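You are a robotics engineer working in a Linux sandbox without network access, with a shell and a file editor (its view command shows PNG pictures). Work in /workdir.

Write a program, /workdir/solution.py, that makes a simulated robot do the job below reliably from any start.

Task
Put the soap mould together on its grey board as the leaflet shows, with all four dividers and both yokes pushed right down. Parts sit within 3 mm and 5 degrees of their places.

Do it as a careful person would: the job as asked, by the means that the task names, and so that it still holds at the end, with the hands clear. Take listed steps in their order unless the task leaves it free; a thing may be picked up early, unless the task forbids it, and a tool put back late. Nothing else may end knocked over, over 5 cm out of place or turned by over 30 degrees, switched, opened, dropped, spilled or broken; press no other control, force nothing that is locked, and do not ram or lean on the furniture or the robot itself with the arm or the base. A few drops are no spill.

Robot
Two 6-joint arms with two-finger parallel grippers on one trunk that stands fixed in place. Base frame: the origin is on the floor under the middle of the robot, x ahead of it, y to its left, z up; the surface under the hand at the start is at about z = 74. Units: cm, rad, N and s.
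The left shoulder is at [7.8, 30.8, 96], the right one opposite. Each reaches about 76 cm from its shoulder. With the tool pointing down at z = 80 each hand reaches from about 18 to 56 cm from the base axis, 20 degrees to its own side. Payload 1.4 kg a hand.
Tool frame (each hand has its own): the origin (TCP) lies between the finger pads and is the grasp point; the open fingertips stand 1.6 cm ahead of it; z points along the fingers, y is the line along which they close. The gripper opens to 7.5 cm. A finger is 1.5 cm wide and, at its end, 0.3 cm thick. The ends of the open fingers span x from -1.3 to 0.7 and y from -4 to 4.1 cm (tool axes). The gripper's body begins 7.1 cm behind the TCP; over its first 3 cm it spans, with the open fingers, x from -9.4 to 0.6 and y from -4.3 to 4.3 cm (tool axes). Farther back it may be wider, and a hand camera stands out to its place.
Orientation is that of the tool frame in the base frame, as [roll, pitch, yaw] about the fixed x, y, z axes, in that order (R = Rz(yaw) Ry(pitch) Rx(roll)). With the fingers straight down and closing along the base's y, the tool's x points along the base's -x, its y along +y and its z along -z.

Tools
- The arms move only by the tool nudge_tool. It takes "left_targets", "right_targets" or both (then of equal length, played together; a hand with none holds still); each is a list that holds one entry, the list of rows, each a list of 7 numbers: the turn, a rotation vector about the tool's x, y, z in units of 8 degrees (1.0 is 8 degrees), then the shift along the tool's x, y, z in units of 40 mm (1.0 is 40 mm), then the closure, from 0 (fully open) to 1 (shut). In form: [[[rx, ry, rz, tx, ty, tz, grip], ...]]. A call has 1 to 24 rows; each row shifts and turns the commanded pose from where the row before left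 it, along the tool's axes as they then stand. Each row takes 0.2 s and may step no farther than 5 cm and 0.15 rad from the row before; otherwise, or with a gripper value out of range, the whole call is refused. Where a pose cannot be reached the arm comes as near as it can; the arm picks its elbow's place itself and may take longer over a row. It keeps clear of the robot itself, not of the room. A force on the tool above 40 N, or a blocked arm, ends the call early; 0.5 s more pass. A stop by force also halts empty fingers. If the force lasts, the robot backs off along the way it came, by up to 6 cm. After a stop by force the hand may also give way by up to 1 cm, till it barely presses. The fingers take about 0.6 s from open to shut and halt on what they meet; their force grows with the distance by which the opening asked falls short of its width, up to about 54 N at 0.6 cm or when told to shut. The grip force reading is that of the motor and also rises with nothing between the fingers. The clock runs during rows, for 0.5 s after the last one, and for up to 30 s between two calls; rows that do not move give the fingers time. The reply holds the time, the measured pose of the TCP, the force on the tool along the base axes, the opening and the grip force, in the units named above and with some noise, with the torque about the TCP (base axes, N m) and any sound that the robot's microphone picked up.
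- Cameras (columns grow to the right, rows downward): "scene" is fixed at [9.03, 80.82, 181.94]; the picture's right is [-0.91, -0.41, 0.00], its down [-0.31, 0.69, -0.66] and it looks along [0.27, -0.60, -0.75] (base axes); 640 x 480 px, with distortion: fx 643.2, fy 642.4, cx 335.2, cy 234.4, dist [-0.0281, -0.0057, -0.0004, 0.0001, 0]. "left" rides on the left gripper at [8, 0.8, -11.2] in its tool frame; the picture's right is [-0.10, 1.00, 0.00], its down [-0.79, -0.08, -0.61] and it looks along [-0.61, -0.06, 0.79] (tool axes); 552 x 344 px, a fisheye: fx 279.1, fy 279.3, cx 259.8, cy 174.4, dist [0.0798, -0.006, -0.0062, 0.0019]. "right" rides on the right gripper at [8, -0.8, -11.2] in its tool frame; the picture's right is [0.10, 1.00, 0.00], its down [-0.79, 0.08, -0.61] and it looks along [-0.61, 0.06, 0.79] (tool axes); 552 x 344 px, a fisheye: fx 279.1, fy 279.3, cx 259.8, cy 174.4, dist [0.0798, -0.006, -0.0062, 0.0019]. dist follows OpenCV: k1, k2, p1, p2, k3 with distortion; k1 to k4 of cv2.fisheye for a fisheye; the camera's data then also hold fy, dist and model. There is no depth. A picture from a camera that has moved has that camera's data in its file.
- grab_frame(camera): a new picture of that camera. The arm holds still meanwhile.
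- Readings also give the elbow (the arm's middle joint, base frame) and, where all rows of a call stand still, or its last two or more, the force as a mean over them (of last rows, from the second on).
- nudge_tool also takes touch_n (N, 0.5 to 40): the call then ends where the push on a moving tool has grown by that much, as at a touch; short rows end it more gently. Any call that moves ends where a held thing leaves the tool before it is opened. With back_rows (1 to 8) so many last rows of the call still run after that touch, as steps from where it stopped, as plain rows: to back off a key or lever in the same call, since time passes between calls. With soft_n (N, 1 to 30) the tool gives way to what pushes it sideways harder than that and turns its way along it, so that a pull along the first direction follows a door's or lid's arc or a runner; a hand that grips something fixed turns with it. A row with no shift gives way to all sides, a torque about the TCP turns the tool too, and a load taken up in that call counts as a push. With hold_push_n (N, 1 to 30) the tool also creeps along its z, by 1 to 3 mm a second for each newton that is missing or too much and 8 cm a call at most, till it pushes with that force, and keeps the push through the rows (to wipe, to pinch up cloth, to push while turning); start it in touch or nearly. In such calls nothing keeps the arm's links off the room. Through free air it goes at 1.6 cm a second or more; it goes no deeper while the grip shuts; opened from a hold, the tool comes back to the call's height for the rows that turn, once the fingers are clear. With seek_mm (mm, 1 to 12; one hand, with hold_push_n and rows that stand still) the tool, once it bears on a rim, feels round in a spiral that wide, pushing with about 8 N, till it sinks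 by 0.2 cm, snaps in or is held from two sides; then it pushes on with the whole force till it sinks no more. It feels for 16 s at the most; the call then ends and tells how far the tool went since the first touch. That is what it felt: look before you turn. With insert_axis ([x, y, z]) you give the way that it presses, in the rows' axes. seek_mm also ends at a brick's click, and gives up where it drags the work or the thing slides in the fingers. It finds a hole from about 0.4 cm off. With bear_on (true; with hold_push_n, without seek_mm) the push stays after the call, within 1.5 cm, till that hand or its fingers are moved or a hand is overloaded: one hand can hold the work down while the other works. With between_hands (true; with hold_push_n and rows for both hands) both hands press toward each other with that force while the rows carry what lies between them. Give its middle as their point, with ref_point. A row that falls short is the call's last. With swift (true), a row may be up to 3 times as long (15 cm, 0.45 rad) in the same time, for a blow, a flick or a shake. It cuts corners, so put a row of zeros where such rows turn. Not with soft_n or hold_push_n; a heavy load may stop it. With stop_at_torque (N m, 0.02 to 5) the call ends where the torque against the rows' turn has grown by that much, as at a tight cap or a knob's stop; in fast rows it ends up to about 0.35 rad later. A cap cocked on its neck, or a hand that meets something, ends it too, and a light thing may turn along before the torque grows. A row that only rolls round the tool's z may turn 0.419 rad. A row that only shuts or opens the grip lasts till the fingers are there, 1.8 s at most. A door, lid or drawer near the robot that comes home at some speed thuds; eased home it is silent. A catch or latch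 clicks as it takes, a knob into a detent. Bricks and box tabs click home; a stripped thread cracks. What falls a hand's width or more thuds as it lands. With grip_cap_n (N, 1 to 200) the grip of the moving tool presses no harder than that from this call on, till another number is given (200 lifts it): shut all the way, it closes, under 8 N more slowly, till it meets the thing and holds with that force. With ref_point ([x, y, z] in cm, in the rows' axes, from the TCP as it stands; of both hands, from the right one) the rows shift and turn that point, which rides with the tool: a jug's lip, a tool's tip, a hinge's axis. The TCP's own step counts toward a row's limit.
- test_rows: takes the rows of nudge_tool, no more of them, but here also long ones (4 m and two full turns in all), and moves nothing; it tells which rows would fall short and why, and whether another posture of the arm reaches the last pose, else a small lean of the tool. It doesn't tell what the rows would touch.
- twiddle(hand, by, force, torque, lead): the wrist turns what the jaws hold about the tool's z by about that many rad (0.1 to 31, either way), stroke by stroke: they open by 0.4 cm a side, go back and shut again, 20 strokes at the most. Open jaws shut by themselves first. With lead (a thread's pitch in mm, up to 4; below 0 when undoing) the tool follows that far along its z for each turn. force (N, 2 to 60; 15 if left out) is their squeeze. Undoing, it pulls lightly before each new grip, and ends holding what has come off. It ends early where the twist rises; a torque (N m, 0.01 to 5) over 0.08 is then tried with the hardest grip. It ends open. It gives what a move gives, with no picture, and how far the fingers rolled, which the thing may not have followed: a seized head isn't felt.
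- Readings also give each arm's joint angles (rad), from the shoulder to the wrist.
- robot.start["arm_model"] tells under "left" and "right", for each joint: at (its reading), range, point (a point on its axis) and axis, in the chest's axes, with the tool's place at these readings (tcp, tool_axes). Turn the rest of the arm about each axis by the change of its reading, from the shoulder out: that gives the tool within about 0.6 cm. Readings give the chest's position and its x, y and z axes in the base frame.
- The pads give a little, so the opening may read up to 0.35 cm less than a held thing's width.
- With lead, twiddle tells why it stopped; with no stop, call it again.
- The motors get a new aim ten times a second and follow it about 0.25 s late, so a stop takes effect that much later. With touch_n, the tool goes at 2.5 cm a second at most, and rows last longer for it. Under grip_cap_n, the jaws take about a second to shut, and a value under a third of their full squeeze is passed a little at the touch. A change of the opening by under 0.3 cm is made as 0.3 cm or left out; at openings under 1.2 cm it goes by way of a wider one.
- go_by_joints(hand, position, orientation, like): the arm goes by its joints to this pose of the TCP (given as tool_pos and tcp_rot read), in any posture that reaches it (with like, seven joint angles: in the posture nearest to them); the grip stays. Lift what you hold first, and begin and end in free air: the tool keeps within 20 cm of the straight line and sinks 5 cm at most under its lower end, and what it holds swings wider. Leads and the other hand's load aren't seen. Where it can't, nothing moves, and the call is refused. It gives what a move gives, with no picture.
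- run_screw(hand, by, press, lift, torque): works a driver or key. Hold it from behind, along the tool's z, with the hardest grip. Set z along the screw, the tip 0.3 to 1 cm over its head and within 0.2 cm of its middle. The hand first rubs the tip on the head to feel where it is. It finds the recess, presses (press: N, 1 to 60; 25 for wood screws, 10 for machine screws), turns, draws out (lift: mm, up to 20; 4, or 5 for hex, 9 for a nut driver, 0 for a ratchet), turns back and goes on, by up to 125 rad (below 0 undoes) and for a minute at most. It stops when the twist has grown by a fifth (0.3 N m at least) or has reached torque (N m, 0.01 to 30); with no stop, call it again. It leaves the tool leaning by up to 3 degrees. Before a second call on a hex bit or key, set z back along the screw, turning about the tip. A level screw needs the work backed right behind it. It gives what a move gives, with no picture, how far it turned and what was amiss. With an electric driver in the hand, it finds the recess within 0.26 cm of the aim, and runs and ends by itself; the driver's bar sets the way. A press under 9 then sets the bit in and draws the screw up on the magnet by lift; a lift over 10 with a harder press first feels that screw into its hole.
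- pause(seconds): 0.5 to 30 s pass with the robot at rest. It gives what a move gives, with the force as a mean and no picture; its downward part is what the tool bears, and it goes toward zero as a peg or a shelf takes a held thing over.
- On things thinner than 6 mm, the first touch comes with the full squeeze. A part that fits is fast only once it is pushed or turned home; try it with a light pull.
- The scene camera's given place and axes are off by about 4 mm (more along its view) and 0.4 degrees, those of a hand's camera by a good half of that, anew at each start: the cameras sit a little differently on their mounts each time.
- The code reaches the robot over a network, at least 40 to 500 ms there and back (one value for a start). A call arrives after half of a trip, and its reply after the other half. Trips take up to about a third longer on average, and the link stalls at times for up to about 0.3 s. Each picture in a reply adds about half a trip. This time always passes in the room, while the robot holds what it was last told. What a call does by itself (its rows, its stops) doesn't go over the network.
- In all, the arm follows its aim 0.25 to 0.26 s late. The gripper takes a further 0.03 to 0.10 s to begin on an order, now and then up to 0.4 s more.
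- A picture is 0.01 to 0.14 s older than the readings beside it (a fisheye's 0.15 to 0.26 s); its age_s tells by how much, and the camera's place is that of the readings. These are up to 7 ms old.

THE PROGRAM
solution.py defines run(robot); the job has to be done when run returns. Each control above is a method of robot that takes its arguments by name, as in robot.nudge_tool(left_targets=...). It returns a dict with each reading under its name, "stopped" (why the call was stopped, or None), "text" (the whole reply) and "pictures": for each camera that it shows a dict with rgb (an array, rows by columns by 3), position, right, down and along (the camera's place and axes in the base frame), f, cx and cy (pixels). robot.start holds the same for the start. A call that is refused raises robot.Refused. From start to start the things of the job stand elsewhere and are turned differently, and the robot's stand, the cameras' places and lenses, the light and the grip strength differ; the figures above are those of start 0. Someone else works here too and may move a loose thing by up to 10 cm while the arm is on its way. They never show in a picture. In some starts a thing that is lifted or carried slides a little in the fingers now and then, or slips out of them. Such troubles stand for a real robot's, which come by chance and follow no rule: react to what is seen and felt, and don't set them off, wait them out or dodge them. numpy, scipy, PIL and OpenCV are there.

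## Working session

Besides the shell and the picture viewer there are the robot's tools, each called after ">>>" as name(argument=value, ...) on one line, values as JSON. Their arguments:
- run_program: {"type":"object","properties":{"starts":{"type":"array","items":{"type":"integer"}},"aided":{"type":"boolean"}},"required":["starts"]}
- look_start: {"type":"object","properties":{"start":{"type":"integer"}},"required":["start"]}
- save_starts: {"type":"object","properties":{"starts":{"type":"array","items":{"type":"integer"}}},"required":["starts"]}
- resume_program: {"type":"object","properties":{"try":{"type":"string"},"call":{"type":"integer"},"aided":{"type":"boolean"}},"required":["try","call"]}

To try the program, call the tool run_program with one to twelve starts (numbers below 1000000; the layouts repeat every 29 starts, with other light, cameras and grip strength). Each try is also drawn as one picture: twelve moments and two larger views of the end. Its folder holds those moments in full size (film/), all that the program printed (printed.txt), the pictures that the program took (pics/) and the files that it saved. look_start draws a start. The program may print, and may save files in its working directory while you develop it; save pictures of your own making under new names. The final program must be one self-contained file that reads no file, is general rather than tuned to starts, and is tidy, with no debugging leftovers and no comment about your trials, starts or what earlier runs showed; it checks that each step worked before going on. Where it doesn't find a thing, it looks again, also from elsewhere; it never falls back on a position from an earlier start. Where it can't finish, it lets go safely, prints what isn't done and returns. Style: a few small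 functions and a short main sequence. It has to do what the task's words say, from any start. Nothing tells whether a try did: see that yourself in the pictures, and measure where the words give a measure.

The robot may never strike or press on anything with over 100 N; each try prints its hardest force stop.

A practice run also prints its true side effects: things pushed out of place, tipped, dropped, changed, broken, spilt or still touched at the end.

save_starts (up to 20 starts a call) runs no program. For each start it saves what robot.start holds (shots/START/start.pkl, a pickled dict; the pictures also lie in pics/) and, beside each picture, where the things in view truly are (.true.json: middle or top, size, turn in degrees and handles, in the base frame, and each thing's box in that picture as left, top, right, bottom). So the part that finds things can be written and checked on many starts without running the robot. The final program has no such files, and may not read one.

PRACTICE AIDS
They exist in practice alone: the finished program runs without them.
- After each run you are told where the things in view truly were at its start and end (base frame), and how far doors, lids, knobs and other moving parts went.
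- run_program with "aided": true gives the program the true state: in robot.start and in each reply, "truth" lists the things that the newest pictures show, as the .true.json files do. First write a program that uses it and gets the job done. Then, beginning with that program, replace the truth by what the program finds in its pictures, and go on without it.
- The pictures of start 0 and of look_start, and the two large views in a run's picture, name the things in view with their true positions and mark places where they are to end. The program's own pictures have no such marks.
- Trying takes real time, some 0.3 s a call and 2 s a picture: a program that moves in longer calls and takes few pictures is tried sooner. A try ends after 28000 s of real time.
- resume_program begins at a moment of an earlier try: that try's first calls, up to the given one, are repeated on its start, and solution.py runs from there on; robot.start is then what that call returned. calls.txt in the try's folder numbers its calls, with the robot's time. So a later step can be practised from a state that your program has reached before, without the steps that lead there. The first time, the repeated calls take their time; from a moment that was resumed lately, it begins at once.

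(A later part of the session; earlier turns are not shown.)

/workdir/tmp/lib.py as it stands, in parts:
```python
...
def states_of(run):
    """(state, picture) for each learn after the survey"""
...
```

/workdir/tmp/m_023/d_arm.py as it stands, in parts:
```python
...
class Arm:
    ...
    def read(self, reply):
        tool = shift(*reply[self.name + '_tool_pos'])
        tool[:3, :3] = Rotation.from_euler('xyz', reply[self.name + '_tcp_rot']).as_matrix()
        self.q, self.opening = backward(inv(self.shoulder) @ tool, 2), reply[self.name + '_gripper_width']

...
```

```bash
cd /workdir; cat m/e_search.py m/f_world.py
```

```text
# ---------------------------------------------------------------- finding things

CELL = .25
TALLEST = 18.5  # of what stands on the table, the leaflet aside
CORNER = np.array([-66, -40])
GRID = np.stack(np.meshgrid(np.arange(-66, 66.1, CELL), np.arange(-40, 40.1, CELL), [0]), -1)[:, :, 0]


def rectangle(half_length, half_width, columns, rows):
    return np.array(list(product(np.linspace(-half_length, half_length, columns),
                                 np.linspace(-half_width, half_width, rows), [0])))


def mean_at(layer, cells, yaw, points):
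    """The mean of a top-view layer over a pattern of points, turned by yaw and set on each of these cells."""
    return sample(layer, cells[:, None] + put(about(Z, yaw), points)[:, :2] / CELL).mean(1)


def best_poses(likely, rate, step, count):
    """The best-rated flat poses on the likely cells of the grid, a few cm apart."""
    cells, yaws, found = np.argwhere(likely)[:30000, ::-1], np.arange(0, 180, step) * DEG, []
    scores = np.array([rate(cells, yaw) for yaw in yaws]) if len(cells) else np.zeros((0, 0))
    spots = cells * CELL + CORNER
    while scores.size and len(found) < count and scores.max() > 0:
        i, j = np.unravel_index(scores.argmax(), scores.shape)
        found.append(flat(*spots[j], yaws[i]))
        along, across = abs(put(inv(found[-1]), np.c_[spots, 0 * spots[:, 0]])[:, :2].T)
        scores[:, (along < 7) & (across < 1.5)] = 0
    return found


def spot_board(picture):
    """Where this picture, from its present pose, puts the board: a white plate in a grey frame. None if nowhere."""
    ahead = flat(*picture.pose[:2, 3], np.arctan2(*picture.pose[1::-1, Z]) - 90 * DEG, 2) @ shift(0, 25, 0)
    white, grey, green = [picture.at(picture.colours[c], put(ahead, GRID)) for c in (WHITE, GREY, TABLE)]
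    plate, rim = rectangle(8.5, 5.5, 9, 7), rectangle(14, 8, 15, 9)
    rim = rim[(abs(rim[:, X]) > 9.5) | (abs(rim[:, Y]) > 6.5)]

    def rate(cells, yaw):
        return mean_at(white - grey - green, cells, yaw, plate) + mean_at(grey - white - green, cells, yaw, rim) - .6

    found = best_poses((cv2.blur(white, (25, 25)) > .3) & (GRID[..., :2] % 1 == 0).all(-1), rate, 4, 1)
    return ahead @ found[0] @ shift(0, 0, -2) if found else None


def top_view(pictures, z, layer):
    """The mean of a layer over the pictures that show each grid point at this height."""
    total, count = 0, .3
    for picture in pictures:
        spots = put(inv(picture.pose), GRID[::4, ::4] + (0, 0, z))
        coarse = np.dstack([picture.pixels(spots), np.clip(3 - length(spots) / 20, 0, 1)]).astype(np.float32)
        fine = sample(coarse, GRID[..., :2] - CORNER)
        uv, weight = fine[..., :2], cv2.erode(sample(picture.clear, fine[..., :2]), None)[..., None] * fine[..., 2:]
        total, count = total + weight * np.atleast_3d(layer(picture, uv)), count + weight
    return total / count


def edge_tensor(image):
    gx, gy = cv2.Scharr(image, -1, 1, 0) / 16, cv2.Scharr(image, -1, 0, 1) / 16
    return np.stack([(gx * gx).sum(-1), (gy * gy).sum(-1), (gx * gy).sum(-1)], -1)


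def edge_layer(picture, uv):
    tensor = edge_tensor(sample(picture.rgb, uv))
    return tensor / (tensor[..., :1] + tensor[..., 1:2] + 40**2)


def spot_parts(pictures, shape, floor, taken):
    """Rated poses at which the pictures agree on an upright part's colour and on the edges of its top."""
    def colour(picture, uv):
        return sample(picture.colours[shape.colour] - picture.colours[TABLE], uv)

    top = floor + shape.height
    body = sum(top_view(pictures, top - down, colour) for down in (.2, .4 * shape.height))[..., 0] / 2
    edges = top_view(pictures, top, edge_layer)
    half, width = shape.half_length, shape.half_width
    patterns = rectangle(half - .3, width / 2, 15, 2), rectangle(half, width + 1.2, 9, 2), rectangle(half + 1, .1, 2, 2)

    def rate(cells, yaw):
        c, s = np.cos(yaw), np.sin(yaw)
        rims = mean_at(edges, cells, yaw, rectangle(half - .5, width, 15, 2)) @ (s * s, c * c, -2 * s * c)
        ends = mean_at(edges, cells, yaw, rectangle(half, width / 2, 2, 2)) @ (c * c, s * s, 2 * s * c)
        inside, flanks, tips = [mean_at(body, cells, yaw, points) for points in patterns]
        return inside - .3 * flanks - .15 * tips + rims + .4 * ends - .85

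    likely = (body > .1) & (body > cv2.blur(body, (33, 33)) + .1) & ~taken
    return [shift(0, 0, floor) @ pose for pose in best_poses(likely, rate, 2, 3)]


def groove_side(pictures, part):
    """Above zero if the pictures show the part's grooves on its +y face, below zero if on the other."""
    shape, evidence = part.shape, 0
    middle, step, depth = (9.78, 1.15, .6) if shape is SIDE else (0, .8, .4)
    for picture, x, side in product(pictures, {middle, -middle}, (1, -1)):
        eye = (inv(part.pose()) @ picture.pose)[:3, 3]
        spots = [(shape.half_width - depth / 2, 0)] + [(shape.half_width, z) for z in (.7, 1.5) if side * eye[Y] > 5]
        points = put(part.pose(), np.array([[(x + k * step, side * y, shape.height - z) for k in (-1, 0, 1)]
                                            for y, z in spots]))
        shade = np.log(picture.at(picture.rgb, points) + 5)
        contrast = np.minimum(length(shade[:, 1] - shade[:, 0]), length(shade[:, 1] - shade[:, 2]))
        weight = picture.at(picture.clear, points).min(1) * (20 / length(eye - (x, 0, shape.height)))**2
        evidence += side * np.minimum(contrast, .5) @ weight
    return evidence


def spot_leaflet(pictures):
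    """The pose of the leaflet's foot, a long edge with table before it (-y) and paper behind; None if not seen."""
    paper = top_view(pictures, 0, lambda p, uv: sample(p.colours[WHITE] - p.colours[TABLE], uv))[..., 0]
    line = rectangle(20, 0, 21, 1)

    def rate(cells, yaw):
        yaw -= np.pi * (yaw > np.pi / 2)
        return mean_at(paper, cells, yaw, line + (0, .6, 0)) - mean_at(paper, cells, yaw, line - (0, .6, 0)) - .7

    found = best_poses((abs(GRID[..., X]) < 15) & (abs(GRID[..., Y] - 17) < 7) & (GRID[..., X] % 1 == 0), rate, 1, 1)
    return found[0] @ about(Z, np.pi * (found[0][X, X] < 0)) if found else None


def footprints(scene, margin, cells):
    covered = np.zeros(cells.shape[:2], bool)
    for shape, pose in scene:
        covered |= (abs(put(inv(pose), cells)[..., :2]) < shape.bounds[:2, 1] + margin).all(-1)
    return covered


def carve(pictures, scene):
    """For each square cm, how high something other than this scene may stand there."""
    cells = GRID[::4, ::4]
    heights = np.full(cells.shape[:2], TALLEST)
    for picture in pictures:
        table = cv2.erode(picture.colours[TABLE], None)
        for z in 14, 11, 8, 5, 2.5, 0:
            heights[(picture.at(table, cells + (0, 0, z)) > .7) & (heights > z)] = z
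    bare = ndimage.binary_opening(heights == 0, np.ones((3, 3)))
    rows, columns = np.nonzero(bare)
    heights[np.cumsum(bare, 0) == 0] = 0
    heights[footprints(scene, 2.5, cells)] = 0
    heights = ndimage.grey_opening(heights, 2)
    heights[footprints([(s, pose) for s, pose in scene if s in DIVIDERS], (-2.5, 2.5), cells)] = 2
    leaflet = spot_leaflet(pictures)
    if leaflet is not None:
        along, behind = np.moveaxis(put(inv(leaflet), cells)[..., :2], -1, 0)
        heights = np.where((abs(along) < 22) & (behind > -.5), np.minimum(3.5 * behind + 1, 30), heights)
    heights[rows.max() + 2:] = heights[:, columns.max() + 2:] = heights[:, :columns.min()] = 99
    return heights


# ---------------------------------------------------------------- the table as the robot knows it

TABLE_HEIGHT = 74
BODY = np.array([[(-15, 14.5), (-42, 42), (80, 85)], [(-15, 12), (-37, -23), (80, 100)], [(-15, 12), (23, 37), (80, 100)]])
GUARDED = np.array([(-15, 16.8), (-43.8, 43.8), (78, 85.5)])  # the robot keeps its hands out of this box
PARKED_HAND = np.array([(-10, 10), (-6, 6), (-30, 2)])
FIELD_X, FIELD_Y, FIELD_Z = np.arange(-66, 67), np.arange(-40, 41), np.arange(46)


def box_distance(points, box):
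    outside = abs(points - box.mean(1)) - (box[:, 1] - box[:, 0]) / 2
    return length(np.maximum(outside, 0)) + np.minimum(outside.max(-1), 0)


class World:
    def __init__(self, robot):
        self.belief = Belief()
        self.stand = Thing(self.belief, None, shift(0, 0, -TABLE_HEIGHT), spread((3, 3, .3), (.01, .01, 5)))
        self.arms = [Arm(robot, name, self.stand) for name in SHOULDERS]
        self.board = [Thing(self.belief, shape, np.eye(4), FIXED) for shape in (BOARD, PLATE)]
        self.parts, self.last_seen = [], []
        self.set_heights(np.full((len(FIELD_Y), len(FIELD_X)), TALLEST))

    def set_heights(self, heights):
        """Takes the heights of all that isn't part of the job, and keeps the distance to it."""
        solid = FIELD_Z < heights.T[..., None]
        self.heights = heights
        self.field = ndimage.distance_transform_edt(~solid) - ndimage.distance_transform_edt(solid) - .5

    def forget(self, part):
        self.last_seen.append(part.pose()[:3, 3])
        self.parts.remove(part)

    def distance(self, points, arm, ignore=()):
        """From each point to the nearest thing other than this arm and its load."""
        corner = FIELD_X[0], FIELD_Y[0], 0
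        room = ndimage.map_coordinates(self.field, (points - corner).T, order=1, mode='nearest')
        boxes = [(self.stand.pose(), box) for box in BODY]
        boxes += [(a.tool(a.rest), PARKED_HAND) for a in self.arms if a is not arm]
        for pose, box in boxes:
            room = np.minimum(room, box_distance(put(inv(pose), points), box))
        low = points[:, Z] < 12
        boxes = [(np.eye(4), box) for thing in self.board for box in thing.shape.boxes]
        boxes += [(p.pose(), p.shape.bounds) for p in self.parts if not p.holder and p not in ignore]
        near = [box_distance(put(inv(pose), points[low]), box) for pose, box in boxes]
        room[low] = np.min(near + [room[low], points[low, Z]], 0)
        return room

    def learn(self, picture, reach=12, trust=1., start=None):
        """Corrects the arm's model and the poses of all things in view. Tells whether the picture fitted."""
        things, belief, arm = self.board + self.parts, self.belief, picture.arm

        def poses_for(x):
            eye = inv(arm.camera(picture.q, x))
            return np.array([eye @ t.pose(x) for t in things])

        arm.relax(picture.q)
        known = inv(belief.P)
        x, H, due, match = fit(picture, [t.shape for t in things], poses_for, belief.x if start is None else start,
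                               (belief.x, known), range(len(things)), reach)
        for thing, count, share in zip(things, due, match):
            thing.shown, thing.match = count, share
        fitted = due @ match > max(40, .35 * due.sum())
        if fitted:
            belief.x, belief.P = x, inv(known + trust * (H - known))
        picture.pose = arm.camera(picture.q, belief.x)
        return fitted

    def find_board(self, picture, first):
        """Ties an arm to the board by a picture that shows it. The first one sets the world's axes."""
        arm, start, origin = picture.arm, self.belief.x.copy(), self.stand.origin
        picture.pose = arm.camera(picture.q, start)
        board = spot_board(picture)
        if board is None:
            return False
        away = board[:3, 3] - self.stand.pose()[:3, 3] if first else np.eye(3)[Y]
        board = board @ about(Z, np.pi * (board[:2, Y] @ away[:2] < 0))
        if first:
            self.stand.origin = inv(board) @ origin
        else:
            root = arm.root(start)
            start[arm.footing] = untwist(twist(start[arm.footing]) @ inv(root) @ inv(board) @ root)
        arm.tied = self.learn(picture, 30, .003, start)
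        if not arm.tied:
            self.stand.origin = origin
        return arm.tied
```

```bash
cd /workdir; cat m/g_plan.py m/h_survey.py
```

```text
# ---------------------------------------------------------------- planning motions

def hand_balls(gap, step):
    """The hand as balls (x, y, z, radius) in the tool's axes, with their safety margins."""
    balls = []
    for z in np.arange(1.6, -6, -2 * step):
        x0, thick = [np.interp(-z, -FINGER[:, 0], FINGER[:, i]) for i in (1, 2)]
        balls += [(x, side * (gap / 2 + thick), z, .1) for side in (-1, 1)
                  for x in np.linspace(x0, .6, 2 + int((.6 - x0) / step / (1 if z > -2 else 2)))]
    balls += [(x, y, -8, 1.8) for x in (-8.5, -4.4, -.3) for y in (-3.5, 0, 3.5)]
    balls += [(8.3, 0, -11.6, 2.5), (4, 0, -12, 1.5), (-4.4, 0, -12, 4), (-4.4, 0, -16.6, 3.8)]
    return np.array(balls)


WRIST_BALLS = np.array([(3.5, 0, 0, 3.8), (6.5, 0, 0, 3.8), (0, 0, WRIST, 4.5)])


def load_balls(shape, pose):
    xs = np.linspace(-1, 1, int(shape.half_length) + 2) * shape.half_length
    corners = np.array(list(product(xs, [0], (.6, shape.height - .6))))
    return np.c_[put(pose, corners), np.full(len(corners), .8)]


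def clearance(world, arm, q, balls, ignore=()):
    """The room that the hand has at each of these joint readings; -9 where it cannot be there."""
    room, fine = np.full(q.shape[:-1], -9.), slack(q) > -.02
    if fine.any():
        q, x = q[fine], world.belief.x
        wrist = arm.root(x) @ wrist_pose(q + arm.errors(q, x))
        centres = np.hstack([put(arm.tool(q), balls[:, :3]), put(wrist, WRIST_BALLS[:, :3])])
        distance = world.distance(centres.reshape(-1, 3), arm, ignore).reshape(len(q), -1)
        guard = box_distance(put(arm.shoulder @ forward(q), balls[:, :3]), GUARDED) - balls[:, 3]
        room[fine] = np.c_[distance - np.r_[balls[:, 3], WRIST_BALLS[:, 3]], 2 * guard].min(1)
    return room


def route(world, arm, start, goal, balls):
    """Joint readings that lead from start to goal through two turning points, with as much room as can be found."""
    ends, random = np.array([start, goal]), np.random.default_rng(0)
    tools, outward = forward(ends), np.c_[np.cos(ends[:, 0]), np.sin(ends[:, 0])]
    fractions = np.linspace(0, 1, 9)[1:, None, None, None]

    def rate(choices):
        """A choice moves each end inward and upward, and some way toward the other end."""
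        inward, up, toward = np.moveaxis(choices, -1, 0)
        vias = backward(shift(-inward * outward[:, 0], -inward * outward[:, 1], up) @ tools)
        vias += toward[..., None] * np.array([vias[:, 1], vias[:, 0]]).swapaxes(0, 1) - toward[..., None] * vias
        points = np.concatenate([np.tile(start, (len(vias), 1, 1)), vias, np.tile(goal, (len(vias), 1, 1))], 1)
        legs = np.diff(points, axis=1)
        middle = points[:, 1] + np.linspace(0, 1, 17)[:, None, None] * legs[:, 1]
        samples = np.vstack([(points[:, :3:2] + fractions * legs[:, ::2]).swapaxes(1, 2).reshape(16, -1, 6), middle])
        room = clearance(world, arm, samples, balls)
        cost = np.exp(-room / .7).sum(0) + .3 * np.nansum(length(legs), 1) + .05 * up.sum(1)
        return cost, room.min(0), points[:, 1:]

    best = np.array([(0, 0, .3)] * 2)
    cost, room, path = [v[0] for v in rate(best[None])]
    for scale in (1, .6, .35) if room < 2.5 else ():
        choices = best + scale * random.normal((2, 3, -.1), (5, 4, .15), (40, 2, 3))
        choices[..., 2] = np.clip(choices[..., 2], 0, .5)
        costs, rooms, paths = rate(choices)
        if costs.min() < cost:
            cost, room, path, best = [v[costs.argmin()] for v in (costs, rooms, paths, choices)]
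    return path, room


def travel(world, arm, goal):
    balls = hand_balls(arm.gap, 1.5)
    if arm.load:
        balls = np.vstack([balls, load_balls(arm.load.shape, arm.load.own_pose())])
    path, room = route(world, arm, arm.q, goal, balls)
    if room < min(0, clearance(world, arm, np.array([arm.q, goal]), balls).min()) - .3:
        raise Trouble(f'no free way for the {arm.name} arm')
    arm.follow(path, 2.5 if arm.load else 4)


def viewpoint(world, arm, target, distance, turn=0.):
    """Joint readings from which the camera sees the target beyond the fingers, or None."""
    farther, lean, aside = np.array(list(product((1, 1.15, 1.3, 1.5), range(-20, 51, 5), range(-60, 61, 20)))).T
    way = target - arm.root(world.belief.x)[:3, 3]
    sight = about(Y, -20 * DEG)
    tools = (shift(*target) @ about(Z, np.arctan2(way[Y], way[X]) + turn + aside * DEG) @ about(Y, -lean * DEG) @ sight
             @ shift(0, 0, distance * farther) @ inv(sight) @ DOWN @ shift(*-arm.mount[:3, 3]))
    q = arm.joints(tools)
    cost = abs(lean) / 20 + 4 * farther + abs(aside) / 40
    cost[(slack(q) < .05) | (clearance(world, arm, q, hand_balls(WIDE, 1.5)) < .7)] = np.inf
    return q[cost.argmin()] if np.isfinite(cost.min()) else None


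def park(world, *arms):
    for arm in arms:
        if length(arm.q - arm.rest) > .2:
            travel(world, arm, arm.rest)


def call_up(world, arm, goal):
    """Takes the other arm out of the way, then sends this one to its goal."""
    park(world, *[other for other in world.arms if other is not arm])
    travel(world, arm, goal)


# ---------------------------------------------------------------- the survey

SURVEY = [(0, 0, 0), (10, -13, 30), (32, -14, 0), (33, 2, -30), (26, 12, 30), (4, 11, -20),
          (-12, -12, -30), (-32, -13, 0), (-38, 3, 30), (-28, 14, 0), (-18, 4, -40)]


def look(world, arm, target, distance=30, turn=0.):
    """A picture of the target, or None where this arm can't get one."""
    q = viewpoint(world, arm, np.array(target, float), distance, turn)
    if q is not None:
        call_up(world, arm, q)
        return arm.picture()


def find_board(world, arm):
    """Looks from where the hand is, then round the table in front of the robot."""
    if world.find_board(arm.picture(), True):
        return
    for x, y in product((40, 52, 30), (-10, -35, 10)):
        picture = look(world, arm, (x, y, 0), 36)
        if picture and world.find_board(picture, True):
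            return
    raise Trouble('the board was not found')


def reach_to(world, arm, spot):
    return length(arm.root(world.belief.x)[:2, 3] - spot[:2])


def look_round(world, spots):
    """Pictures of these spots (x, y, turn of the hand), each by the nearest arm that is tied to the board."""
    arms, pictures = [arm for arm in world.arms if arm.tied], []
    for arm, spot in product(arms, spots):
        if arm is min(arms, key=lambda other: reach_to(world, other, spot)):
            pictures += sight(world, arm, spot)
    return pictures


def sight(world, arm, spot):
    picture = look(world, arm, (*spot[:2], 2), 30, spot[2] * DEG)
    if picture:
        world.learn(picture, 20, .01)
    return [picture] if picture else []


def survey(world):
    right, left = world.arms
    find_board(world, right)
    nearer_left = [spot for spot in SURVEY if reach_to(world, left, spot) < reach_to(world, right, spot)]
    pictures = look_round(world, [spot for spot in SURVEY if spot not in nearer_left])
    for turn in (0, -40, 40) if nearer_left else ():
        picture = look(world, left, (-3, 0, 0), 32, turn * DEG)
        if picture and world.find_board(picture, False):
            pictures.append(picture)
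            break
    return pictures + look_round(world, nearer_left)


def standing(shape):
    return spread((.5, .5, .1), (2, .5, 3)) if shape in DIVIDERS else STANDING


def missing(world):
    return [shape for shape, seats in SEATS.items() for _ in seats[sum(p.shape is shape for p in world.parts):]]


def free_seats(world, shape):
    return [seat for seat in SEATS[shape] if not any(p.seat is seat for p in world.parts)]


def examine(world, pictures, parts, reach, trust):
    """Learns from these pictures, and gives for each part the share of its edges that they showed."""
    due, found = np.ones(len(parts)), np.zeros(len(parts))
    for picture in pictures:
        world.learn(picture, reach, trust)
        due, found = due + [p.shown for p in parts], found + [p.shown * p.match for p in parts]
    return found / due


def try_parts(world, pictures, guesses):
    """Keeps those of the guessed parts (shape, pose, seat) that the pictures bear out."""
    new = [Thing(world.belief, shape, pose, standing(shape) if seat is None else LET_GO, seat)
           for shape, pose, seat in guesses]
    world.parts += new
    for reach, trust in ((12, .01), (6, .03), (3, 1)) if new else ():
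        for part, share in zip(new, examine(world, pictures, new, reach, trust)):
            if part.shape in GROOVED and part.seat is None and groove_side(pictures, part) < 0:
                part.reset(part.pose() @ about(Z, np.pi), STANDING / 2)
            note('  guess', reach, part.shape.name, round(share, 2), part.pose()[:3, 3]) if len(new) < 5 else 0  # dev
            if share < .4 and reach == 3:
                world.parts.remove(part)


def find_parts(world, pictures):
    """Adds the parts that are still missing, as far as these pictures show them standing loose."""
    guesses, taken = [], [(p.shape, p.pose()) for p in world.parts]
    for shape, count in Counter(missing(world)).items():
        poses = spot_parts(pictures, shape, RACK_FLOOR * (shape in DIVIDERS), footprints(taken, 1, GRID))[:count]
        guesses += [(shape, pose, None) for pose in poses]
        taken += [(shape, pose) for pose in poses if shape in GROOVED]
    try_parts(world, pictures, guesses)


def take_stock(world):
    """Finds the board, the parts and what stands in the way."""
    pictures = survey(world)
    for picture in pictures:
        world.learn(picture, 6, .03)
    find_parts(world, pictures)
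    world.set_heights(carve(pictures, [(t.shape, t.pose()) for t in world.board + world.parts]))


def search(world):
    """Looks for missing parts: round where they were last seen, then all over the table."""
    near = [(x + dx, y + dy, turn) for x, y, _ in world.last_seen[-1:]
            for dx, dy, turn in ((0, 0, 0), (8, -4, 40), (-8, 3, -40))]
    pictures, known = [], list(world.parts)
    for spots in near, SURVEY:
        if missing(world):
            pictures += look_round(world, spots)
            for shape, seat in [(shape, seat) for shape in SEATS for seat in free_seats(world, shape)]:
                if shape in missing(world):
                    try_parts(world, pictures, [(shape, seat, seat)])
            find_parts(world, pictures)
    found = [(p.shape, p.pose()) for p in world.parts if p not in known and p.shape not in DIVIDERS]
    world.set_heights(np.where(footprints(found, 2.5, GRID[::4, ::4]), 0, world.heights))
    if missing(world):
        raise Trouble(f'the search did not find every {missing(world)[0].name}')
```

```bash
cd /workdir; cat build.sh tmp/devlog.py tmp/lib.py; for f in t48 t49 t51 t47 replay2; do echo "#### $f"; cat tmp/$f.py; done; ls runs | tail -40; ls tmp/picks_* | wc -l
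```

```text
#!/bin/bash
# build.sh [final]
cd /workdir
if [ -z "$1" ]; then cat m/[a-y]_*.py tmp/devlog.py > solution.py; else cat m/[a-y]_*.py | grep -v '# dev$' > solution.py; fi
python3 -m py_compile solution.py && wc -l solution.py


_notes = []


def note(*a):
    _notes.append('[%d] ' % len(_log.log) + ' '.join(str(v) for v in a))


def describe(m):
    g=m.grasp; lean=np.arcsin(abs(g[X,Z]))*np.sign(g[X,Z]*-g[X,X])/DEG; sh=m.part.shape
    return 'MOVE %s %s%.1f/%d%s%s%s%s c%.0f%s'%(sh.name,m.arm.name[0].upper(),sh.half_length-abs(g[X,3]),round(lean),' t%d'%round(m.tip/DEG) if m.tip else '',' shallow'*int(abs(sh.height-g[Z,3]-HOLDS[sh][1][0])/.6),' tight'*int(m.gap-2*sh.half_width-abs(m.tip/DEG)/25<1.5),' in%d'%round(-m.goal[Y,Z]/DEG) if m.goal[Y,Z] else '',m.cost,'*' if m.seat is None else '')


class _Log:
    def __init__(s, robot):
        s.robot, s.start, s.log, s.Refused = robot, robot.start, [], robot.Refused
    def __getattr__(s, name):
        def call(**k):
            r = getattr(s.robot, name)(**k)
            s.log.append((name, k, {a: ({c: {d: e for d, e in p.items() if d != 'rgb'} for c, p in b.items()} if a == 'pictures' else b) for a, b in r.items()}))
            if r.get('stopped') or 'out of reach' in r['text']: note('STOPPED', r.get('stopped'), r['text'][:300].replace('\n', ' '))
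            return r
        return call


_run, _learn, _states = run, World.learn, []


def _learn2(w, picture, *a, **k):
    before = w.belief.x.copy()
    r = _learn(w, picture, *a, **k)
    if len(w.parts) and w.heights.min() <= 0:
        _states.append(dict(call=len(_log.log), arm=picture.arm.name, ok=r, x0=before, x=w.belief.x.copy(), sd=np.sqrt(np.diag(w.belief.P)), eye=picture.pose,
                            things=[(t.shape.name, t.pose(), t.shown, t.match, bool(t.holder), t.seat) for t in w.board + w.parts]))
    return r


World.learn = _learn2


def run(robot):
    import pickle, traceback, time
    global _log
    np.set_printoptions(precision=2, suppress=True, linewidth=170)
    _log = _Log(robot); t = time.process_time()
    try:
        _run(_log)
    except Exception:
        note(traceback.format_exc()); print(traceback.format_exc()[-200:])
    print('calls', len(_log.log), 'pictures', sum(c[0] == 'grab_frame' for c in _log.log), 'cpu', round(time.process_time() - t), 'MB', __import__('resource').getrusage(0).ru_maxrss // 1024)
    pickle.dump((robot.start, _log.log), open('log.pkl', 'wb'))
    pickle.dump(_states, open('states.pkl', 'wb'))
    open('notes.txt', 'w').write('\n'.join(_notes) + '\n')
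import glob,pickle,sys,time,json
for f in sorted(glob.glob('/workdir/m/[a-y]_*.py')): exec(compile(open(f).read(),f,'exec'))
np.set_printoptions(precision=2,suppress=True,linewidth=190)
TRUTH=pickle.load(open('/workdir/tmp/truth.pkl','rb'))
def true_board(s):
    L=[t for t in TRUTH[s%29] if t['name']=='long divider'][0]
    return flat(*L['centre'][:2],L['yaw']*DEG,74)@flat(-6.5,21.4,-90*DEG)
def draw(pic,things,sc=2,poses=None):
    o=cv2.resize(np.clip(255*(pic.rgb[...,::-1]/255.)**.7,0,255).astype(np.uint8),None,fx=sc,fy=sc,interpolation=cv2.INTER_CUBIC)
    scene=[(t.shape,inv(pic.pose)@t.pose()) for t in things] if poses is None else poses
    e=Edges(pic,scene,range(len(scene))); off,w=e.find(pic,2)
    for u,c,ww,f in zip((e.uv+.5)*sc-.5,e.crisp,w,off): cv2.circle(o,tuple(u.round().astype(int)),0,(0,255,0) if ww>0 and abs(f)<.8 else (0,0,255) if c else (255,0,255),-1)
    return o
def mont(ims,cols,f='/workdir/tmp/a.png'):
    ims=list(ims)
    while len(ims)%cols: ims.append(ims[0]*0)
    cv2.imwrite(f,np.vstack([np.hstack(ims[i:i+cols]) for i in range(0,len(ims),cols)]))
def shots_of(run):
    d=glob.glob(f'/workdir/runs/{run}')[0]; st,L=pickle.load(open(d+'/log.pkl','rb')); fs=[f for f in sorted(glob.glob(d+'/pics/*.png'),key=lambda f:int(f.split('/')[-1].split('_')[0])) if '/000_' not in f]
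    out=[]; last=st
    for n,k,r in L:
        if n=='grab_frame':
            f=fs[len(out)]; r['pictures'][k['camera']]['rgb']=cv2.imread(f)[...,::-1].copy(); out.append((k['camera'],last,r,f))
        elif 'right_tool_pos' in r: last=r
    return st,out,L
def replay_survey(run,n=99):
    st,S,L=shots_of(run)
    class R: start=st
    w=World(R); P=[]; seen=set()
    for h,last,r,f in S[:n]:
        a=[a for a in w.arms if a.name==h][0]; a.read(last); p=Picture(r['pictures'][h],a); p.shot=r['pictures'][h]
        if h not in seen:
            ok=w.find_board(p,not seen); seen.add(h)
        else: ok=w.learn(p,20,.01)
        p.ok=ok; p.stat=[(int(t.shown),round(float(t.match),2)) for t in w.board]; P.append(p)
    return w,P
KIND={'mould side':(SIDE,180),'mould end':(END,90),'yoke':(YOKE,90),'long divider':(LONG,0),'cross divider':(CROSS,90)}
def true_parts(s,truth=None):
    B=inv(true_board(s)); return [(KIND[t['name']][0],B@flat(*t['centre'][:2],(t['yaw']+KIND[t['name']][1])*DEG,t['foot_top_z'][0])) for t in truth or TRUTH[s%29] if t['name'] in KIND]
def reading(st,r,h):
    T=shift(*r[h+'_tool_pos']); T[:3,:3]=Rotation.from_euler('xyz',r[h+'_tcp_rot']).as_matrix()
    return inv(shift(*np.add(SHOULDERS[h],st['chest position'])))@T
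def track(run):
    """per call: name, hand, aims (rows), q, reply"""
    st,L=pickle.load(open(glob.glob(f'/workdir/runs/{run}')[0]+'/log.pkl','rb')); A={h:reading(st,st,h) for h in SHOULDERS}; out=[]; last=None
    for i,(n,k,r) in enumerate(L):
        if n=='nudge_tool':
            h=[h for h in SHOULDERS if h+'_targets' in k][0]; aims=[A[h]]
            for row in k[h+'_targets'][0]: aims.append(aims[-1]@twist(np.r_[np.array(row[3:6])*4,np.array(row[:3])*8*DEG]))
            A[h]=aims[-1]; last=h,backward(np.array(aims))
        elif n=='go_by_joints':
            h=k['hand']; A[h]=reading(st,{h+'_tool_pos':k['position'],h+'_tcp_rot':k['orientation']},h); last=h,backward(np.array([A[h]]*2))
        elif n!='pause' or last is None: continue
        out.append((i+1,n,last[0],last[1],backward(reading(st,r,last[0])),r))
    return out
def jac(q):
    T=forward(q); D=forward(q+1e-6*np.eye(6)); return np.c_[(D[:,:3,3]-T[:3,3])/100,Rotation.from_matrix(D[:,:3,:3]@T[:3,:3].T).as_rotvec()].T/1e-6
SHAPES={s.name:s for s in (BOARD,PLATE,SIDE,END,LONG,CROSS,YOKE)}
def states_of(run):
    """(state, picture) for each learn after the survey"""
    st,S,L=shots_of(run); d=glob.glob(f'/workdir/runs/{run}')[0]
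    class R: start=st
    w=World(R); calls=[i+1 for i,c in enumerate(L) if c[0]=='grab_frame']
    for s in pickle.load(open(d+'/states.pkl','rb')):
        if s['call'] not in calls: continue
        h,last,r,f=S[calls.index(s['call'])]; a=[a for a in w.arms if a.name==h][0]; a.read(last)
        def pic(r=r,a=a,h=h,s=s,last=last):
            a.read(last); p=Picture(r['pictures'][h],a); p.pose=s['eye']; return p
        s['truth']=r.get('truth'); s['scene']=[(SHAPES[t[0]],inv(s['eye'])@t[1]) for t in s['things']]
        yield s,pic
#### t48
# offline watch_load on logged picks: t48.py shape part/of [runs]
exec(open('/workdir/tmp/lib.py').read())
import os
if os.environ.get('PATCH'): exec(os.environ['PATCH'])
NM={'side':'mould side','end':'mould end'}; notes=[]
def note(*a): notes.append(' '.join(map(str,a)))
k,n=map(int,sys.argv[2].split('/')); runs=sys.argv[3:] or [f[10:-4] for f in sorted(glob.glob('tmp/picks_*.pkl'))][k::n]
for run in runs:
    st,S,L=shots_of(run); calls=[i+1 for i,c in enumerate(L) if c[0]=='grab_frame']; B=inv(true_board(int(run.split('start')[1])))
    for c in pickle.load(open(f'tmp/picks_{run}.pkl','rb')):
        if sys.argv[1] not in c['shape'] and sys.argv[1]!='all': continue
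        w=pickle.loads(c['world']); arm=[a for a in w.arms if a.name==c['arm']][0]
        for t in w.board+w.parts: t.shape=SHAPES[t.shape.name]
        ms=[]; todo=list(c['calls'][:int(os.environ.get('N',8))]); errs=[]; notes.clear(); now=[0]
        def picture():
            now[0]=todo.pop(0)[0]; h,last,r,f=S[calls.index(now[0])]; arm.read(last); return Picture(r['pictures'][h],arm)
        arm.picture=picture; arm.rise=lambda h:None; part=arm.load; sh=part.shape
        while todo:
            try: watch_load(w,arm,todo[0][1])
            except IndexError: break
            except Trouble: notes.append('TROUBLE'); break
            ms.append(part.match if part.shown>25 else 1); T=part.pose(); mid=put(T,np.array([[0,0,sh.height/2]]))[0]; u=[u for u in L[now[0]-1][2]['truth'] if u['name']==NM.get(sh.name,sh.name)]
            if not u: continue
            u=min(u,key=lambda u:length(put(B,np.array([u['centre']]))[0]-mid)); z=put(T,np.array(list(product(*sh.bounds))))[:,2]
            d=(mid-put(B,np.array([u['centre']]))[0])@level(T)[:3,:3]
            errs.append(((np.diff(u['foot_top_z'])[0]-np.ptp(z))/(2*sh.half_length)/DEG,d[0]*10,d[2]*10))
        e=np.array(errs).reshape(-1,3)
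        print(run,sh.name[:5],c['calls'][0][0],'piv',e[:,0].round(1),'along,up',np.median(e[1:,1:],0).round(1) if len(e)>1 else '','m %.2f'%min(ms+[1]),'own %.1f'%(untwist(part.own_pose()@inv(part.origin))[4]/DEG),'S'*sum('SLID' in x for x in notes),'TROUBLE'*('TROUBLE' in notes),flush=True)
        if os.environ.get('V'): print('\n'.join(notes))
#### t49
exec(open('/workdir/tmp/lib.py').read())
out=[]
for a in sys.argv[1:]:
    run,c=a.split(':'); c=int(c)
    s,pic=[(s,p) for s,p in states_of(run) if s['call']==c][-1]
    o=draw(pic(),None,5,s['scene']); x=1370 if s['arm']=='right' else 1230; o=o[300:1000,x-100:x+100].copy(); cv2.putText(o,a[4:],(5,25),0,.6,(255,255,255),2); out.append(o)
mont(out,8)
#### t51
import re,sys,numpy as np
def rd(f):
    o={}
    for l in open(f):
        m=re.match(r'(\S+) (\w+) +(\d+) piv \[(.*?)\] along,up (?:\[(.*?)\])? m (\S+) own (\S+) ?(\S*) ?(\S*)',l)
        if m and m[4].strip(): o[m[1],m[2],m[3]]=(np.median(np.array(m[4].split(),float)),np.array((m[5] or '0 0').split(),float),float(m[6]),m[8]+m[9])
    return o
a,b=rd(sys.argv[1]),rd(sys.argv[2])
for sh in 'side end long cross yoke'.split():
    for o in a,b:
        v=[x for k,x in o.items() if k[1]==sh]; print(sh,len(v),'piv',np.percentile([abs(x[0]) for x in v],[50,80,95]).round(2),'along,up',np.percentile([abs(x[1]) for x in v],80,0).round(2),'match',np.sort([x[2] for x in v])[:7],'S',sum(len(x[3]) for x in v))
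for k in a:
    if k in b and (abs(a[k][0]-b[k][0])>1 or a[k][3]!=b[k][3]): print(k,a[k],b[k])
#### t47
# in-hand estimate against truth, per pick
exec(open('/workdir/tmp/lib.py').read())
NM={'side':'mould side','end':'mould end'}
for d in sorted(sum((glob.glob(f'runs/{a}_start*') for a in sys.argv[1:]),[])):
    run=d.split('/')[1]; s0=int(run.split('start')[1]); B=inv(true_board(s0))
    try: st,L=pickle.load(open(d+'/log.pkl','rb')); S=pickle.load(open(d+'/states.pkl','rb'))
    except: continue
    last={s['call']:s for s in S}; picks=[]; cur=None
    for c,s in last.items():
        held=[t for t in s['things'] if t[4]]
        if not held: cur=None; continue
        t=held[0]; sh=SHAPES[t[0]]; tr=L[c-1][2].get('truth') or []
        mid=put(t[1],np.array([[0,0,sh.height/2]]))[0]
        u=[u for u in tr if u['name']==NM.get(t[0],t[0])]
        if not u: continue
        u=min(u,key=lambda u:length(put(B,np.array([u['centre']]))[0]-mid))
        z=put(t[1],np.array(list(product(*sh.bounds))))[:,2]
        if cur is None: cur=[]; picks.append((t[0],cur))
        cur.append((c,(np.diff(u['foot_top_z'])[0]-np.ptp(z))/(2*sh.half_length)/DEG,mid[2]-put(B,np.array([u['centre']]))[0][2]))
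    for n,cur in picks:
        a=np.array(cur)[min(2,len(cur)-1):]; e=np.median(a[:,1:],0)
        if abs(e[0])>2 or abs(e[1])>.35: print(run,n,cur[0][0],len(cur),e)
#### replay2
"""replay2.py RUN : snapshots of the world just after each pick (before the first watch_load)"""
import sys,glob,pickle,cv2,os,copy
import numpy as np
RUN=sys.argv[1]; d=f"/workdir/runs/{RUN}"
src=open(d+'/solution.py').read().split('\n_notes = []')[0]
exec(src); note=lambda *a:None; describe=lambda m:''
st,L=pickle.load(open(d+'/log.pkl','rb')); fs=[f for f in sorted(glob.glob(d+'/pics/*.png'),key=lambda f:int(f.split('/')[-1].split('_')[0])) if '/000_' not in f]
class R:
    start=st; i=0; k=0; Refused=KeyError
    def __getattr__(s,name):
        if name.startswith('__'): raise AttributeError(name)
        def call(**kw):
            n,k,r=L[R.i]; R.i+=1; assert n==name,(R.i,n,name)
            if n=='grab_frame':
                r['pictures'][k['camera']]['rgb']=cv2.imread(fs[R.k])[...,::-1].copy(); R.k+=1
            return r
        return call
_watch=watch_load; _letgo=let_go; out=[]; cur=[None]
def watch_load(world,arm,touching=False):
    if cur[0] is None:
        rs=[a.robot for a in world.arms]; f=world.field; world.field=None
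        for a in world.arms: a.robot=None
        fl=[p.failures for p in world.parts]
        for p in world.parts: p.failures=[]
        cur[0]=dict(world=pickle.dumps(world),arm=arm.name,shape=arm.load.shape.name,calls=[]); out.append(cur[0])
        for p,x in zip(world.parts,fl): p.failures=x
        for a,r in zip(world.arms,rs): a.robot=r
        world.field=f
    c=cur[0]; i=R.i
    try: _watch(world,arm,touching)
    finally: c['calls']+=[(j+1,touching) for j in range(i,R.i) if L[j][0]=='grab_frame']
def let_go(*a,**k):
    cur[0]=None; return _letgo(*a,**k)
try: run(R())
except Exception as e: print('ERR',RUN,repr(e))
pickle.dump(out,open(f'/workdir/tmp/picks_{RUN}.pkl','wb')); print(RUN,len(out),R.i,len(L))
021_start77
021_start82
021_start84
021_start85
022_start30
022_start31
022_start42
022_start55
022_start58
022_start61
022_start62
022_start69
022_start74
022_start77
022_start85
022_start89
023_start100
023_start101
023_start102
023_start103
023_start104
023_start105
023_start106
023_start107
023_start108
023_start109
023_start110
023_start91
024_start116
024_start117
024_start121
024_start124
024_start126
024_start128
024_start129
024_start132
024_start135
024_start138
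024_start141
024_start143
16
```

```bash
cd /workdir; ls tmp/picks_*; (python3 tmp/replay2.py 024_start135 & python3 tmp/replay2.py 024_start132; wait); cat tmp/cross_old.txt; grep -n "cross" runs/024_start135/notes.txt | head -20
```

```text
tmp/picks_021_start61.pkl
tmp/picks_021_start69.pkl
tmp/picks_021_start82.pkl
tmp/picks_021_start85.pkl
tmp/picks_022_start30.pkl
tmp/picks_022_start62.pkl
tmp/picks_022_start69.pkl
tmp/picks_022_start89.pkl
tmp/picks_023_start100.pkl
tmp/picks_023_start101.pkl
tmp/picks_023_start102.pkl
tmp/picks_023_start103.pkl
tmp/picks_023_start105.pkl
tmp/picks_023_start106.pkl
tmp/picks_023_start109.pkl
tmp/picks_023_start91.pkl
ERR 024_start132 AssertionError((96, 'nudge_tool', 'pause'))
024_start132 1 96 547
ERR 024_start135 AssertionError((176, 'pause', 'nudge_tool'))
024_start135 4 176 794
021_start69 cross 353 piv [-0.3  4.3  3.8  3.8  3.7  3.6] along,up [0.4 2. ] own 0.0  
021_start69 cross 384 piv [-0.3 -0.   0.4 -0.4 -0.2  0.4 -0.2] along,up [ 0.7 -0.1] own -0.3  
021_start69 cross 426 piv [-0.3 -0.   0.5  0.4  0.4  0.4  0.4  0.4] along,up [ 0.2 -0. ] own -0.0  
021_start82 cross 271 piv [ 0.4 -0.3  0.3 -0.2  0.3  0.3  0.4  0.9] along,up [ 0.7 -0. ] own -0.4  
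021_start82 cross 341 piv [ 0.8 -0.4  0.5  0.4  0.7 -0.4  0.4  0.4] along,up [-0.2  0. ] own -0.3  
021_start82 cross 399 piv [5.  5.1 5.7 5.3 5.3 4.9 5.1] along,up [-1.5  4.4] own 0.3  
021_start85 cross 497 piv [-0.3  0.3 -0.2 -0.3  0.2  0.4  0.5] along,up [ 1.  -0.2] own 0.8 S 
021_start85 cross 553 piv [-0.6  3.2  3.3  2.9  3.   2.3  2.2  2.4] along,up [-0.1  1.6] own 1.6  
021_start85 cross 609 piv [-0.3  0.3 -0.1  2.8  2.2  2.8  2.7  2.1] along,up [-0.   1.4] own -0.0  
022_start30 cross 265 piv [-0.  -0.1 -0.1  0.4  0.4  0.4  0.8] along,up [0.7 0.3] own -0.2  
022_start30 cross 300 piv [0.3 3.7 3.7 3.6 3.8 3.  3.2 3.8] along,up [0.4 2.3] own 0.2  
022_start30 cross 347 piv [ 0.5  0.4  0.4 -0.1  0.4  0.4  0.4] along,up [0.2 0.4] own -0.1  
022_start62 cross 334 piv [-0.1  1.3  1.2  1.2  0.9  0.3  0.4] along,up [ 1.9 -1.1] own 3.7 S 
022_start62 cross 375 piv [-0.2 -0.4 -0.   0.3  0.3  0.4 -0.3] along,up [ 0.6 -0.1] own -0.4  
022_start62 cross 415 piv [0.3 2.8 3.3 3.6 2.8 2.7 2.8] along,up [0.4 2.2] own 0.1  
022_start69 cross 237 piv [-0.4  0.7  0.4  0.4  0.4 -0.2  0.4 -0. ] along,up [ 0.5 -0.5] own -0.3  
022_start69 cross 285 piv [-0.3 -0.7 -0.1  0.3  0.4  0.3] along,up [0.6 0.5] own -0.4  
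022_start69 cross 321 piv [ 0.4  0.2 -0.2  0.4 -0.1  0.8  0.4 -0. ] along,up [ 0.6 -0. ] own -0.4  
022_start69 cross 467 piv [-0.1 -0.1 -0.4  0.7  0.8  0.8  0.8] along,up [-0.2  0.6] own 4.8 S 
022_start89 cross 373 piv [ 0.3  0.4 -0.2  0.4  0.9  0.4  0.7 -0.3] along,up [ 0.9 -0.5] own -0.3  
022_start89 cross 414 piv [6.  5.4 5.2 4.5 4.6 3.5 3.8] along,up [2.2 0.6] own 7.8 S 
022_start89 cross 513 piv [0.3 0.5 0.4 0.3 0.4 0.1] along,up [ 0.5 -0.5] own 0.1  
023_start100 cross 321 piv [10.5 11.1 10.8 10.8 10.6 10.2  9.7] along,up [3.  4.8] own 6.4 S 
023_start100 cross 556 piv [0.2 5.3 5.2 5.1 5.1 5.2 4.7 4.5] along,up [0.  3.7] own 0.5  
023_start100 cross 660 piv [-0.   2.8  3.2  3.1  2.9  2.6  2.4  2.4] along,up [-0.4  2.4] own 0.8  
023_start101 cross 264 piv [3.7 3.5 7.  6.9 6.5 5.7 5.7] along,up [0.6 3.7] own 1.4  
023_start101 cross 326 piv [-0.2  0.4  0.1  0.9  0.5  0.3  0.9  0.8] along,up [ 0.9 -0.4] own -0.6  
023_start101 cross 388 piv [0.3 0.2 0.4 0.4 0.5 0.4] along,up [-0.2  0.4] own -0.1  
023_start102 cross 229 piv [ 0.1  0.2 -0.   0.3 -0.2 -0.2 -0.3  0.4] along,up [ 1.1 -0.4] own -0.3  
023_start102 cross 281 piv [-0.  -0.1  0.5  0.4  0.4  0.4 -0.2  0.5] along,up [0.3 0.6] own -0.1  
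023_start102 cross 329 piv [-0.1  0.2  0.2  0.8  0.5  0.4  0.3] along,up [0.2 0. ] own -0.3  
023_start106 cross 379 piv [ 0.4  0.  -0.4 -0.1  0.5  0.5  0.5] along,up [0.1 0.8] own -0.6  
023_start106 cross 416 piv [-0.1 -0.1 -0.1  0.3 -0.1 -0.   0.4  0.4] along,up [0.5 0.4] own -0.4  
023_start106 cross 469 piv [-0.  -0.1 -0.1 -0.1  0.4  0.4  0.4  0.3] along,up [0.4 1.2] own -0.4  
023_start109 cross 339 piv [-0.7  0.1  0.4  0.9  0.8  0.9] along,up [ 0.7 -0.1] own -0.5  
023_start109 cross 371 piv [-0.4  0.4 -0.2  0.9  0.2  0.8] along,up [ 0.4 -0.4] own -0.6  
023_start109 cross 404 piv [-0.  -0.1 -0.2 -0.2 -0.1 -0.3] along,up [0.1 0.2] own -0.2  
023_start91 cross 219 piv [ 0.4 -0.7  0.9  0.9  0.8  0.9  0.9] along,up [ 0.7 -0.2] own -0.4  
023_start91 cross 257 piv [-0.  -0.4 -0.3  0.3  0.9  0.4  0.8  0.8] along,up [0.6 0.2] own -0.5  
023_start91 cross 300 piv [ 0.4 -0.1  0.4 -0.   0.4 -0.3 -0.1  0.2] along,up [0.3 0.3] own -0.2  
174:[255] MOVE cross divider R2.4/15 c1
224:[309]   LEFT cross divider 46.0 1.0 [ 0.   -0.15 -0.05  0.44 -0.03  0.23]
225:[309] MOVE cross divider R2.4/20 c1
541:[662]   GONE cross divider 87.0 0.0
542:[662] TROUBLE the cross divider does not go in
543:[671]   guess 12 cross divider 0.0 [-4.5  0.   2.2]
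544:[671]   guess 6 cross divider 0.0 [-4.5  0.   2.2]
545:[671]   guess 3 cross divider 0.0 [-4.5  0.   2.2]
546:[671]   guess 12 cross divider 0.09 [ 4.5  -0.    2.21]
547:[671]   guess 6 cross divider 0.09 [ 4.5  -0.    2.21]
548:[671]   guess 3 cross divider 0.09 [ 4.5  -0.    2.22]
549:[671]   guess 12 cross divider 0.16 [34.78  6.12  0.6 ]
550:[671]   guess 6 cross divider 0.17 [34.82  6.32  0.6 ]
551:[671]   guess 3 cross divider 0.17 [34.81  6.29  0.6 ]
552:[705]   guess 12 cross divider 0.02 [-4.5  -0.    2.21]
553:[705]   guess 6 cross divider 0.03 [-4.5   0.    2.23]
554:[705]   guess 3 cross divider 0.02 [-4.5   0.01  2.25]
555:[705]   guess 12 cross divider 0.03 [4.5  0.   2.21]
556:[705]   guess 6 cross divider 0.02 [4.5  0.01 2.19]
557:[705]   guess 3 cross divider 0.03 [4.5  0.01 2.19]
```

```bash
cd /workdir; sed -n 225,275p runs/024_start135/notes.txt; python3 - <<'E'
exec(open('/workdir/tmp/lib.py').read())
for run in '024_start135','023_start100':
    print(run,[(s['call']) for s,p in states_of(run) if any(t[4] and t[0]=='cross divider' for t in s['things'])])
E
```

```text
[309] MOVE cross divider R2.4/20 c1
[312]   seen 114.0 0.91 [ 0.03 -0.01 -0.01 -0.6  -0.03  0.08]
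[315]   seen 98.0 0.98 [-0.03  0.12  0.   -0.28 -0.01 -0.11]
[316]   down [ 0.05 -0.14 -0.05  0.1   0.18  0.12]
[320]   load 22.0 0.95 open 0.33 [ 0.01  0.01 -0.01  0.12  0.01  0.07] 0.0
[323]   load 22.0 0.95 open 0.33 [0.01 0.   0.   0.04 0.06 0.08] 0.09
[324]     miss [-2.3  -1.9  -1.37 50.73 50.02]
[325]     miss [-0.67 -0.08 -0.5  51.8  51.9 ]
[326]     miss [ 0.32 -1.   -0.94 51.61 51.7 ]
[327]     miss [-1.46 -0.65 -0.83 49.36 49.11]
[329]   load 16.0 1.0 open 0.33 [ 0.   -0.    0.01 -0.02  0.04  0.1 ] 0.11
[329]     SEEN [-1.3  -0.57 -0.75 49.16 49.01]
[330]     miss [ 1.18 -0.54 -0.53 52.1  52.29]
[331]     miss [ 1.11  1.21  0.94 53.64 54.29]
[332]     miss [ 0.65 -1.67 -1.7  52.33 52.41]
[333]     miss [ 0.05  1.25  0.91 53.4  53.47]
[335]   load 21.0 0.9 open 0.33 [ 0.   -0.    0.01 -0.03  0.14  0.18] 0.28
[338]   load 21.0 0.86 open 0.33 [-0.   -0.    0.02 -0.07  0.19  0.2 ] 0.32
[338]   SLID [-0.    0.    0.17 -0.05  2.57  0.  ] 1 22.0 0.95
[338]     SEEN [ 0.33  2.44  2.06 64.04 58.42]
[339]     miss [-1.61 -0.01  0.21 50.42 49.55]
[340]     miss [ 0.28 -0.95 -1.29 51.82 51.89]
[341]     miss [-0.41  0.46  0.76 52.04 51.86]
[342]     miss [ 1.11 -1.11 -1.84 51.91 52.09]
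[344]   load 23.0 1.0 open 0.33 [-0.01 -0.    0.22 -0.1   2.6   0.21] 0.0
[344]     SEEN [-0.11  0.6   0.4  51.34 51.72]
[345]   sink 4.05 [ 0.11 -0.24  0.14 43.52 44.26]
[346]   sink 3.4 [ 1.01  0.86  0.94 42.89 43.96]
[348]   load 20.0 0.95 open 0.33 [-0.02 -0.    0.24 -0.1   2.53  0.22] 0.03
[348]   DIP 4.7 [ 1.78  0.16  0.21 43.32 44.86] 0 0
[350]     miss [-1.88 -1.16 -0.91 51.27 51.33]
[351]     miss [-0.68  0.21  0.27 51.74 51.79]
[353]   load 20.0 1.0 open 0.33 [-0.02 -0.    0.26 -0.09  2.49  0.22] 0.0
[353]     SEEN [-0.29 -0.51 -0.63 50.83 50.67]
[354]     miss [-0.06  0.01 -0.04 50.94 50.87]
[356]   load 20.0 1.0 open 0.33 [-0.03  0.    0.27 -0.09  2.47  0.22] 0.0
[356]     SEEN [-0.02 -0.07 -0.07 50.71 50.66]
[357]   sink 4.05 [-0.22 -0.1  -0.28 43.09 42.95]
[358]   sink 3.4 [ 1.55  0.26  1.12 42.81 43.37]
[360]   load 20.0 0.95 open 0.33 [-0.03  0.    0.28 -0.1   2.37  0.21] 0.01
[360]   DIP 4.7 [ 1.96 -0.08  0.72 42.9  43.76] 0 0
[362]     miss [ 0.04 -0.09  0.19 50.52 50.31]
[364]   load 20.0 1.0 open 0.33 [-0.03  0.    0.29 -0.1   2.39  0.21] 0.0
[364]     SEEN [ 0.26 -0.46 -0.32 50.07 49.75]
[365]   sink 4.05 [-0.42  0.12  0.26 42.88 42.56]
[366]   sink 3.4 [ 2.41 -0.53 -0.79 42.44 43.19]
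[368]   load 18.0 1.0 open 0.33 [-0.03  0.    0.29 -0.11  2.29  0.22] 0.02
[368]   DIP 4.7 [ 2.57 -0.27 -0.39 42.67 43.86] 0 0
[370]     miss [-2.34 -1.   -1.   47.32 46.51]
[371]     miss [ 0.12 -1.26 -1.38 51.25 51.01]
[372]     miss [ 0.17  0.97  1.36 52.1  52.41]
024_start135 [263, 266, 270, 276, 282, 286, 292, 296, 299, 303, 320, 323, 329, 335, 338, 338, 338, 344, 348, 353, 356, 360, 364, 368, 375, 381, 386, 390, 394, 400, 406, 410, 415, 421, 425, 432, 438, 444, 448, 455, 461, 467, 471, 476, 479, 483, 489, 493, 500, 503, 507, 513, 516, 519, 525, 529, 532, 537, 540, 544, 547, 550, 555, 558, 565, 571, 574, 581, 587, 593, 596, 600, 603, 606, 613, 616, 621, 624, 629, 635, 638, 644, 647, 650]
023_start100 [321, 324, 324, 324, 327, 333, 338, 342, 349, 353, 357, 361, 367, 370, 374, 380, 386, 392, 396, 402, 405, 412, 416, 419, 426, 430, 436, 439, 446, 449, 452, 459, 462, 466, 469, 472, 476, 479, 483, 489, 492, 499, 505, 510, 513, 520, 523, 529, 535, 538, 542, 556, 559, 565, 571, 577, 580, 587, 591, 598, 604, 610, 613, 620, 626, 630, 636, 639, 642, 646, 660, 663, 669, 673, 676, 682, 688, 692, 698, 702]
```

```bash
cd /workdir; python3 tmp/t49.py 024_start135:276 024_start135:320 024_start135:323 024_start135:329 024_start135:344 023_start100:327 023_start100:565 023_start100:669; cp tmp/a.png tmp/b.png; python3 tmp/t44.py 024_start135:323 024_start135:344
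```

```text
024_start135:323 True [('boar', 94, 0.88), ('plat', 74, 0.91), ('side', 278, 0.95), ('side', 254, 0.89), ('end', 115, 0.85), ('end', 108, 0.95), ('long', 242, 0.77), ('cros', 22, 0.95), ('cros', 48, 0.42), ('cros', 122, 0.71), ('yoke', 210, 0.8)]
024_start135:344 True [('boar', 107, 0.76), ('plat', 8, 1.0), ('side', 263, 0.97), ('side', 235, 0.88), ('end', 113, 0.85), ('end', 110, 0.91), ('long', 221, 0.71), ('cros', 23, 1.0), ('cros', 45, 0.4), ('cros', 118, 0.71), ('yoke', 139, 0.74)]
```

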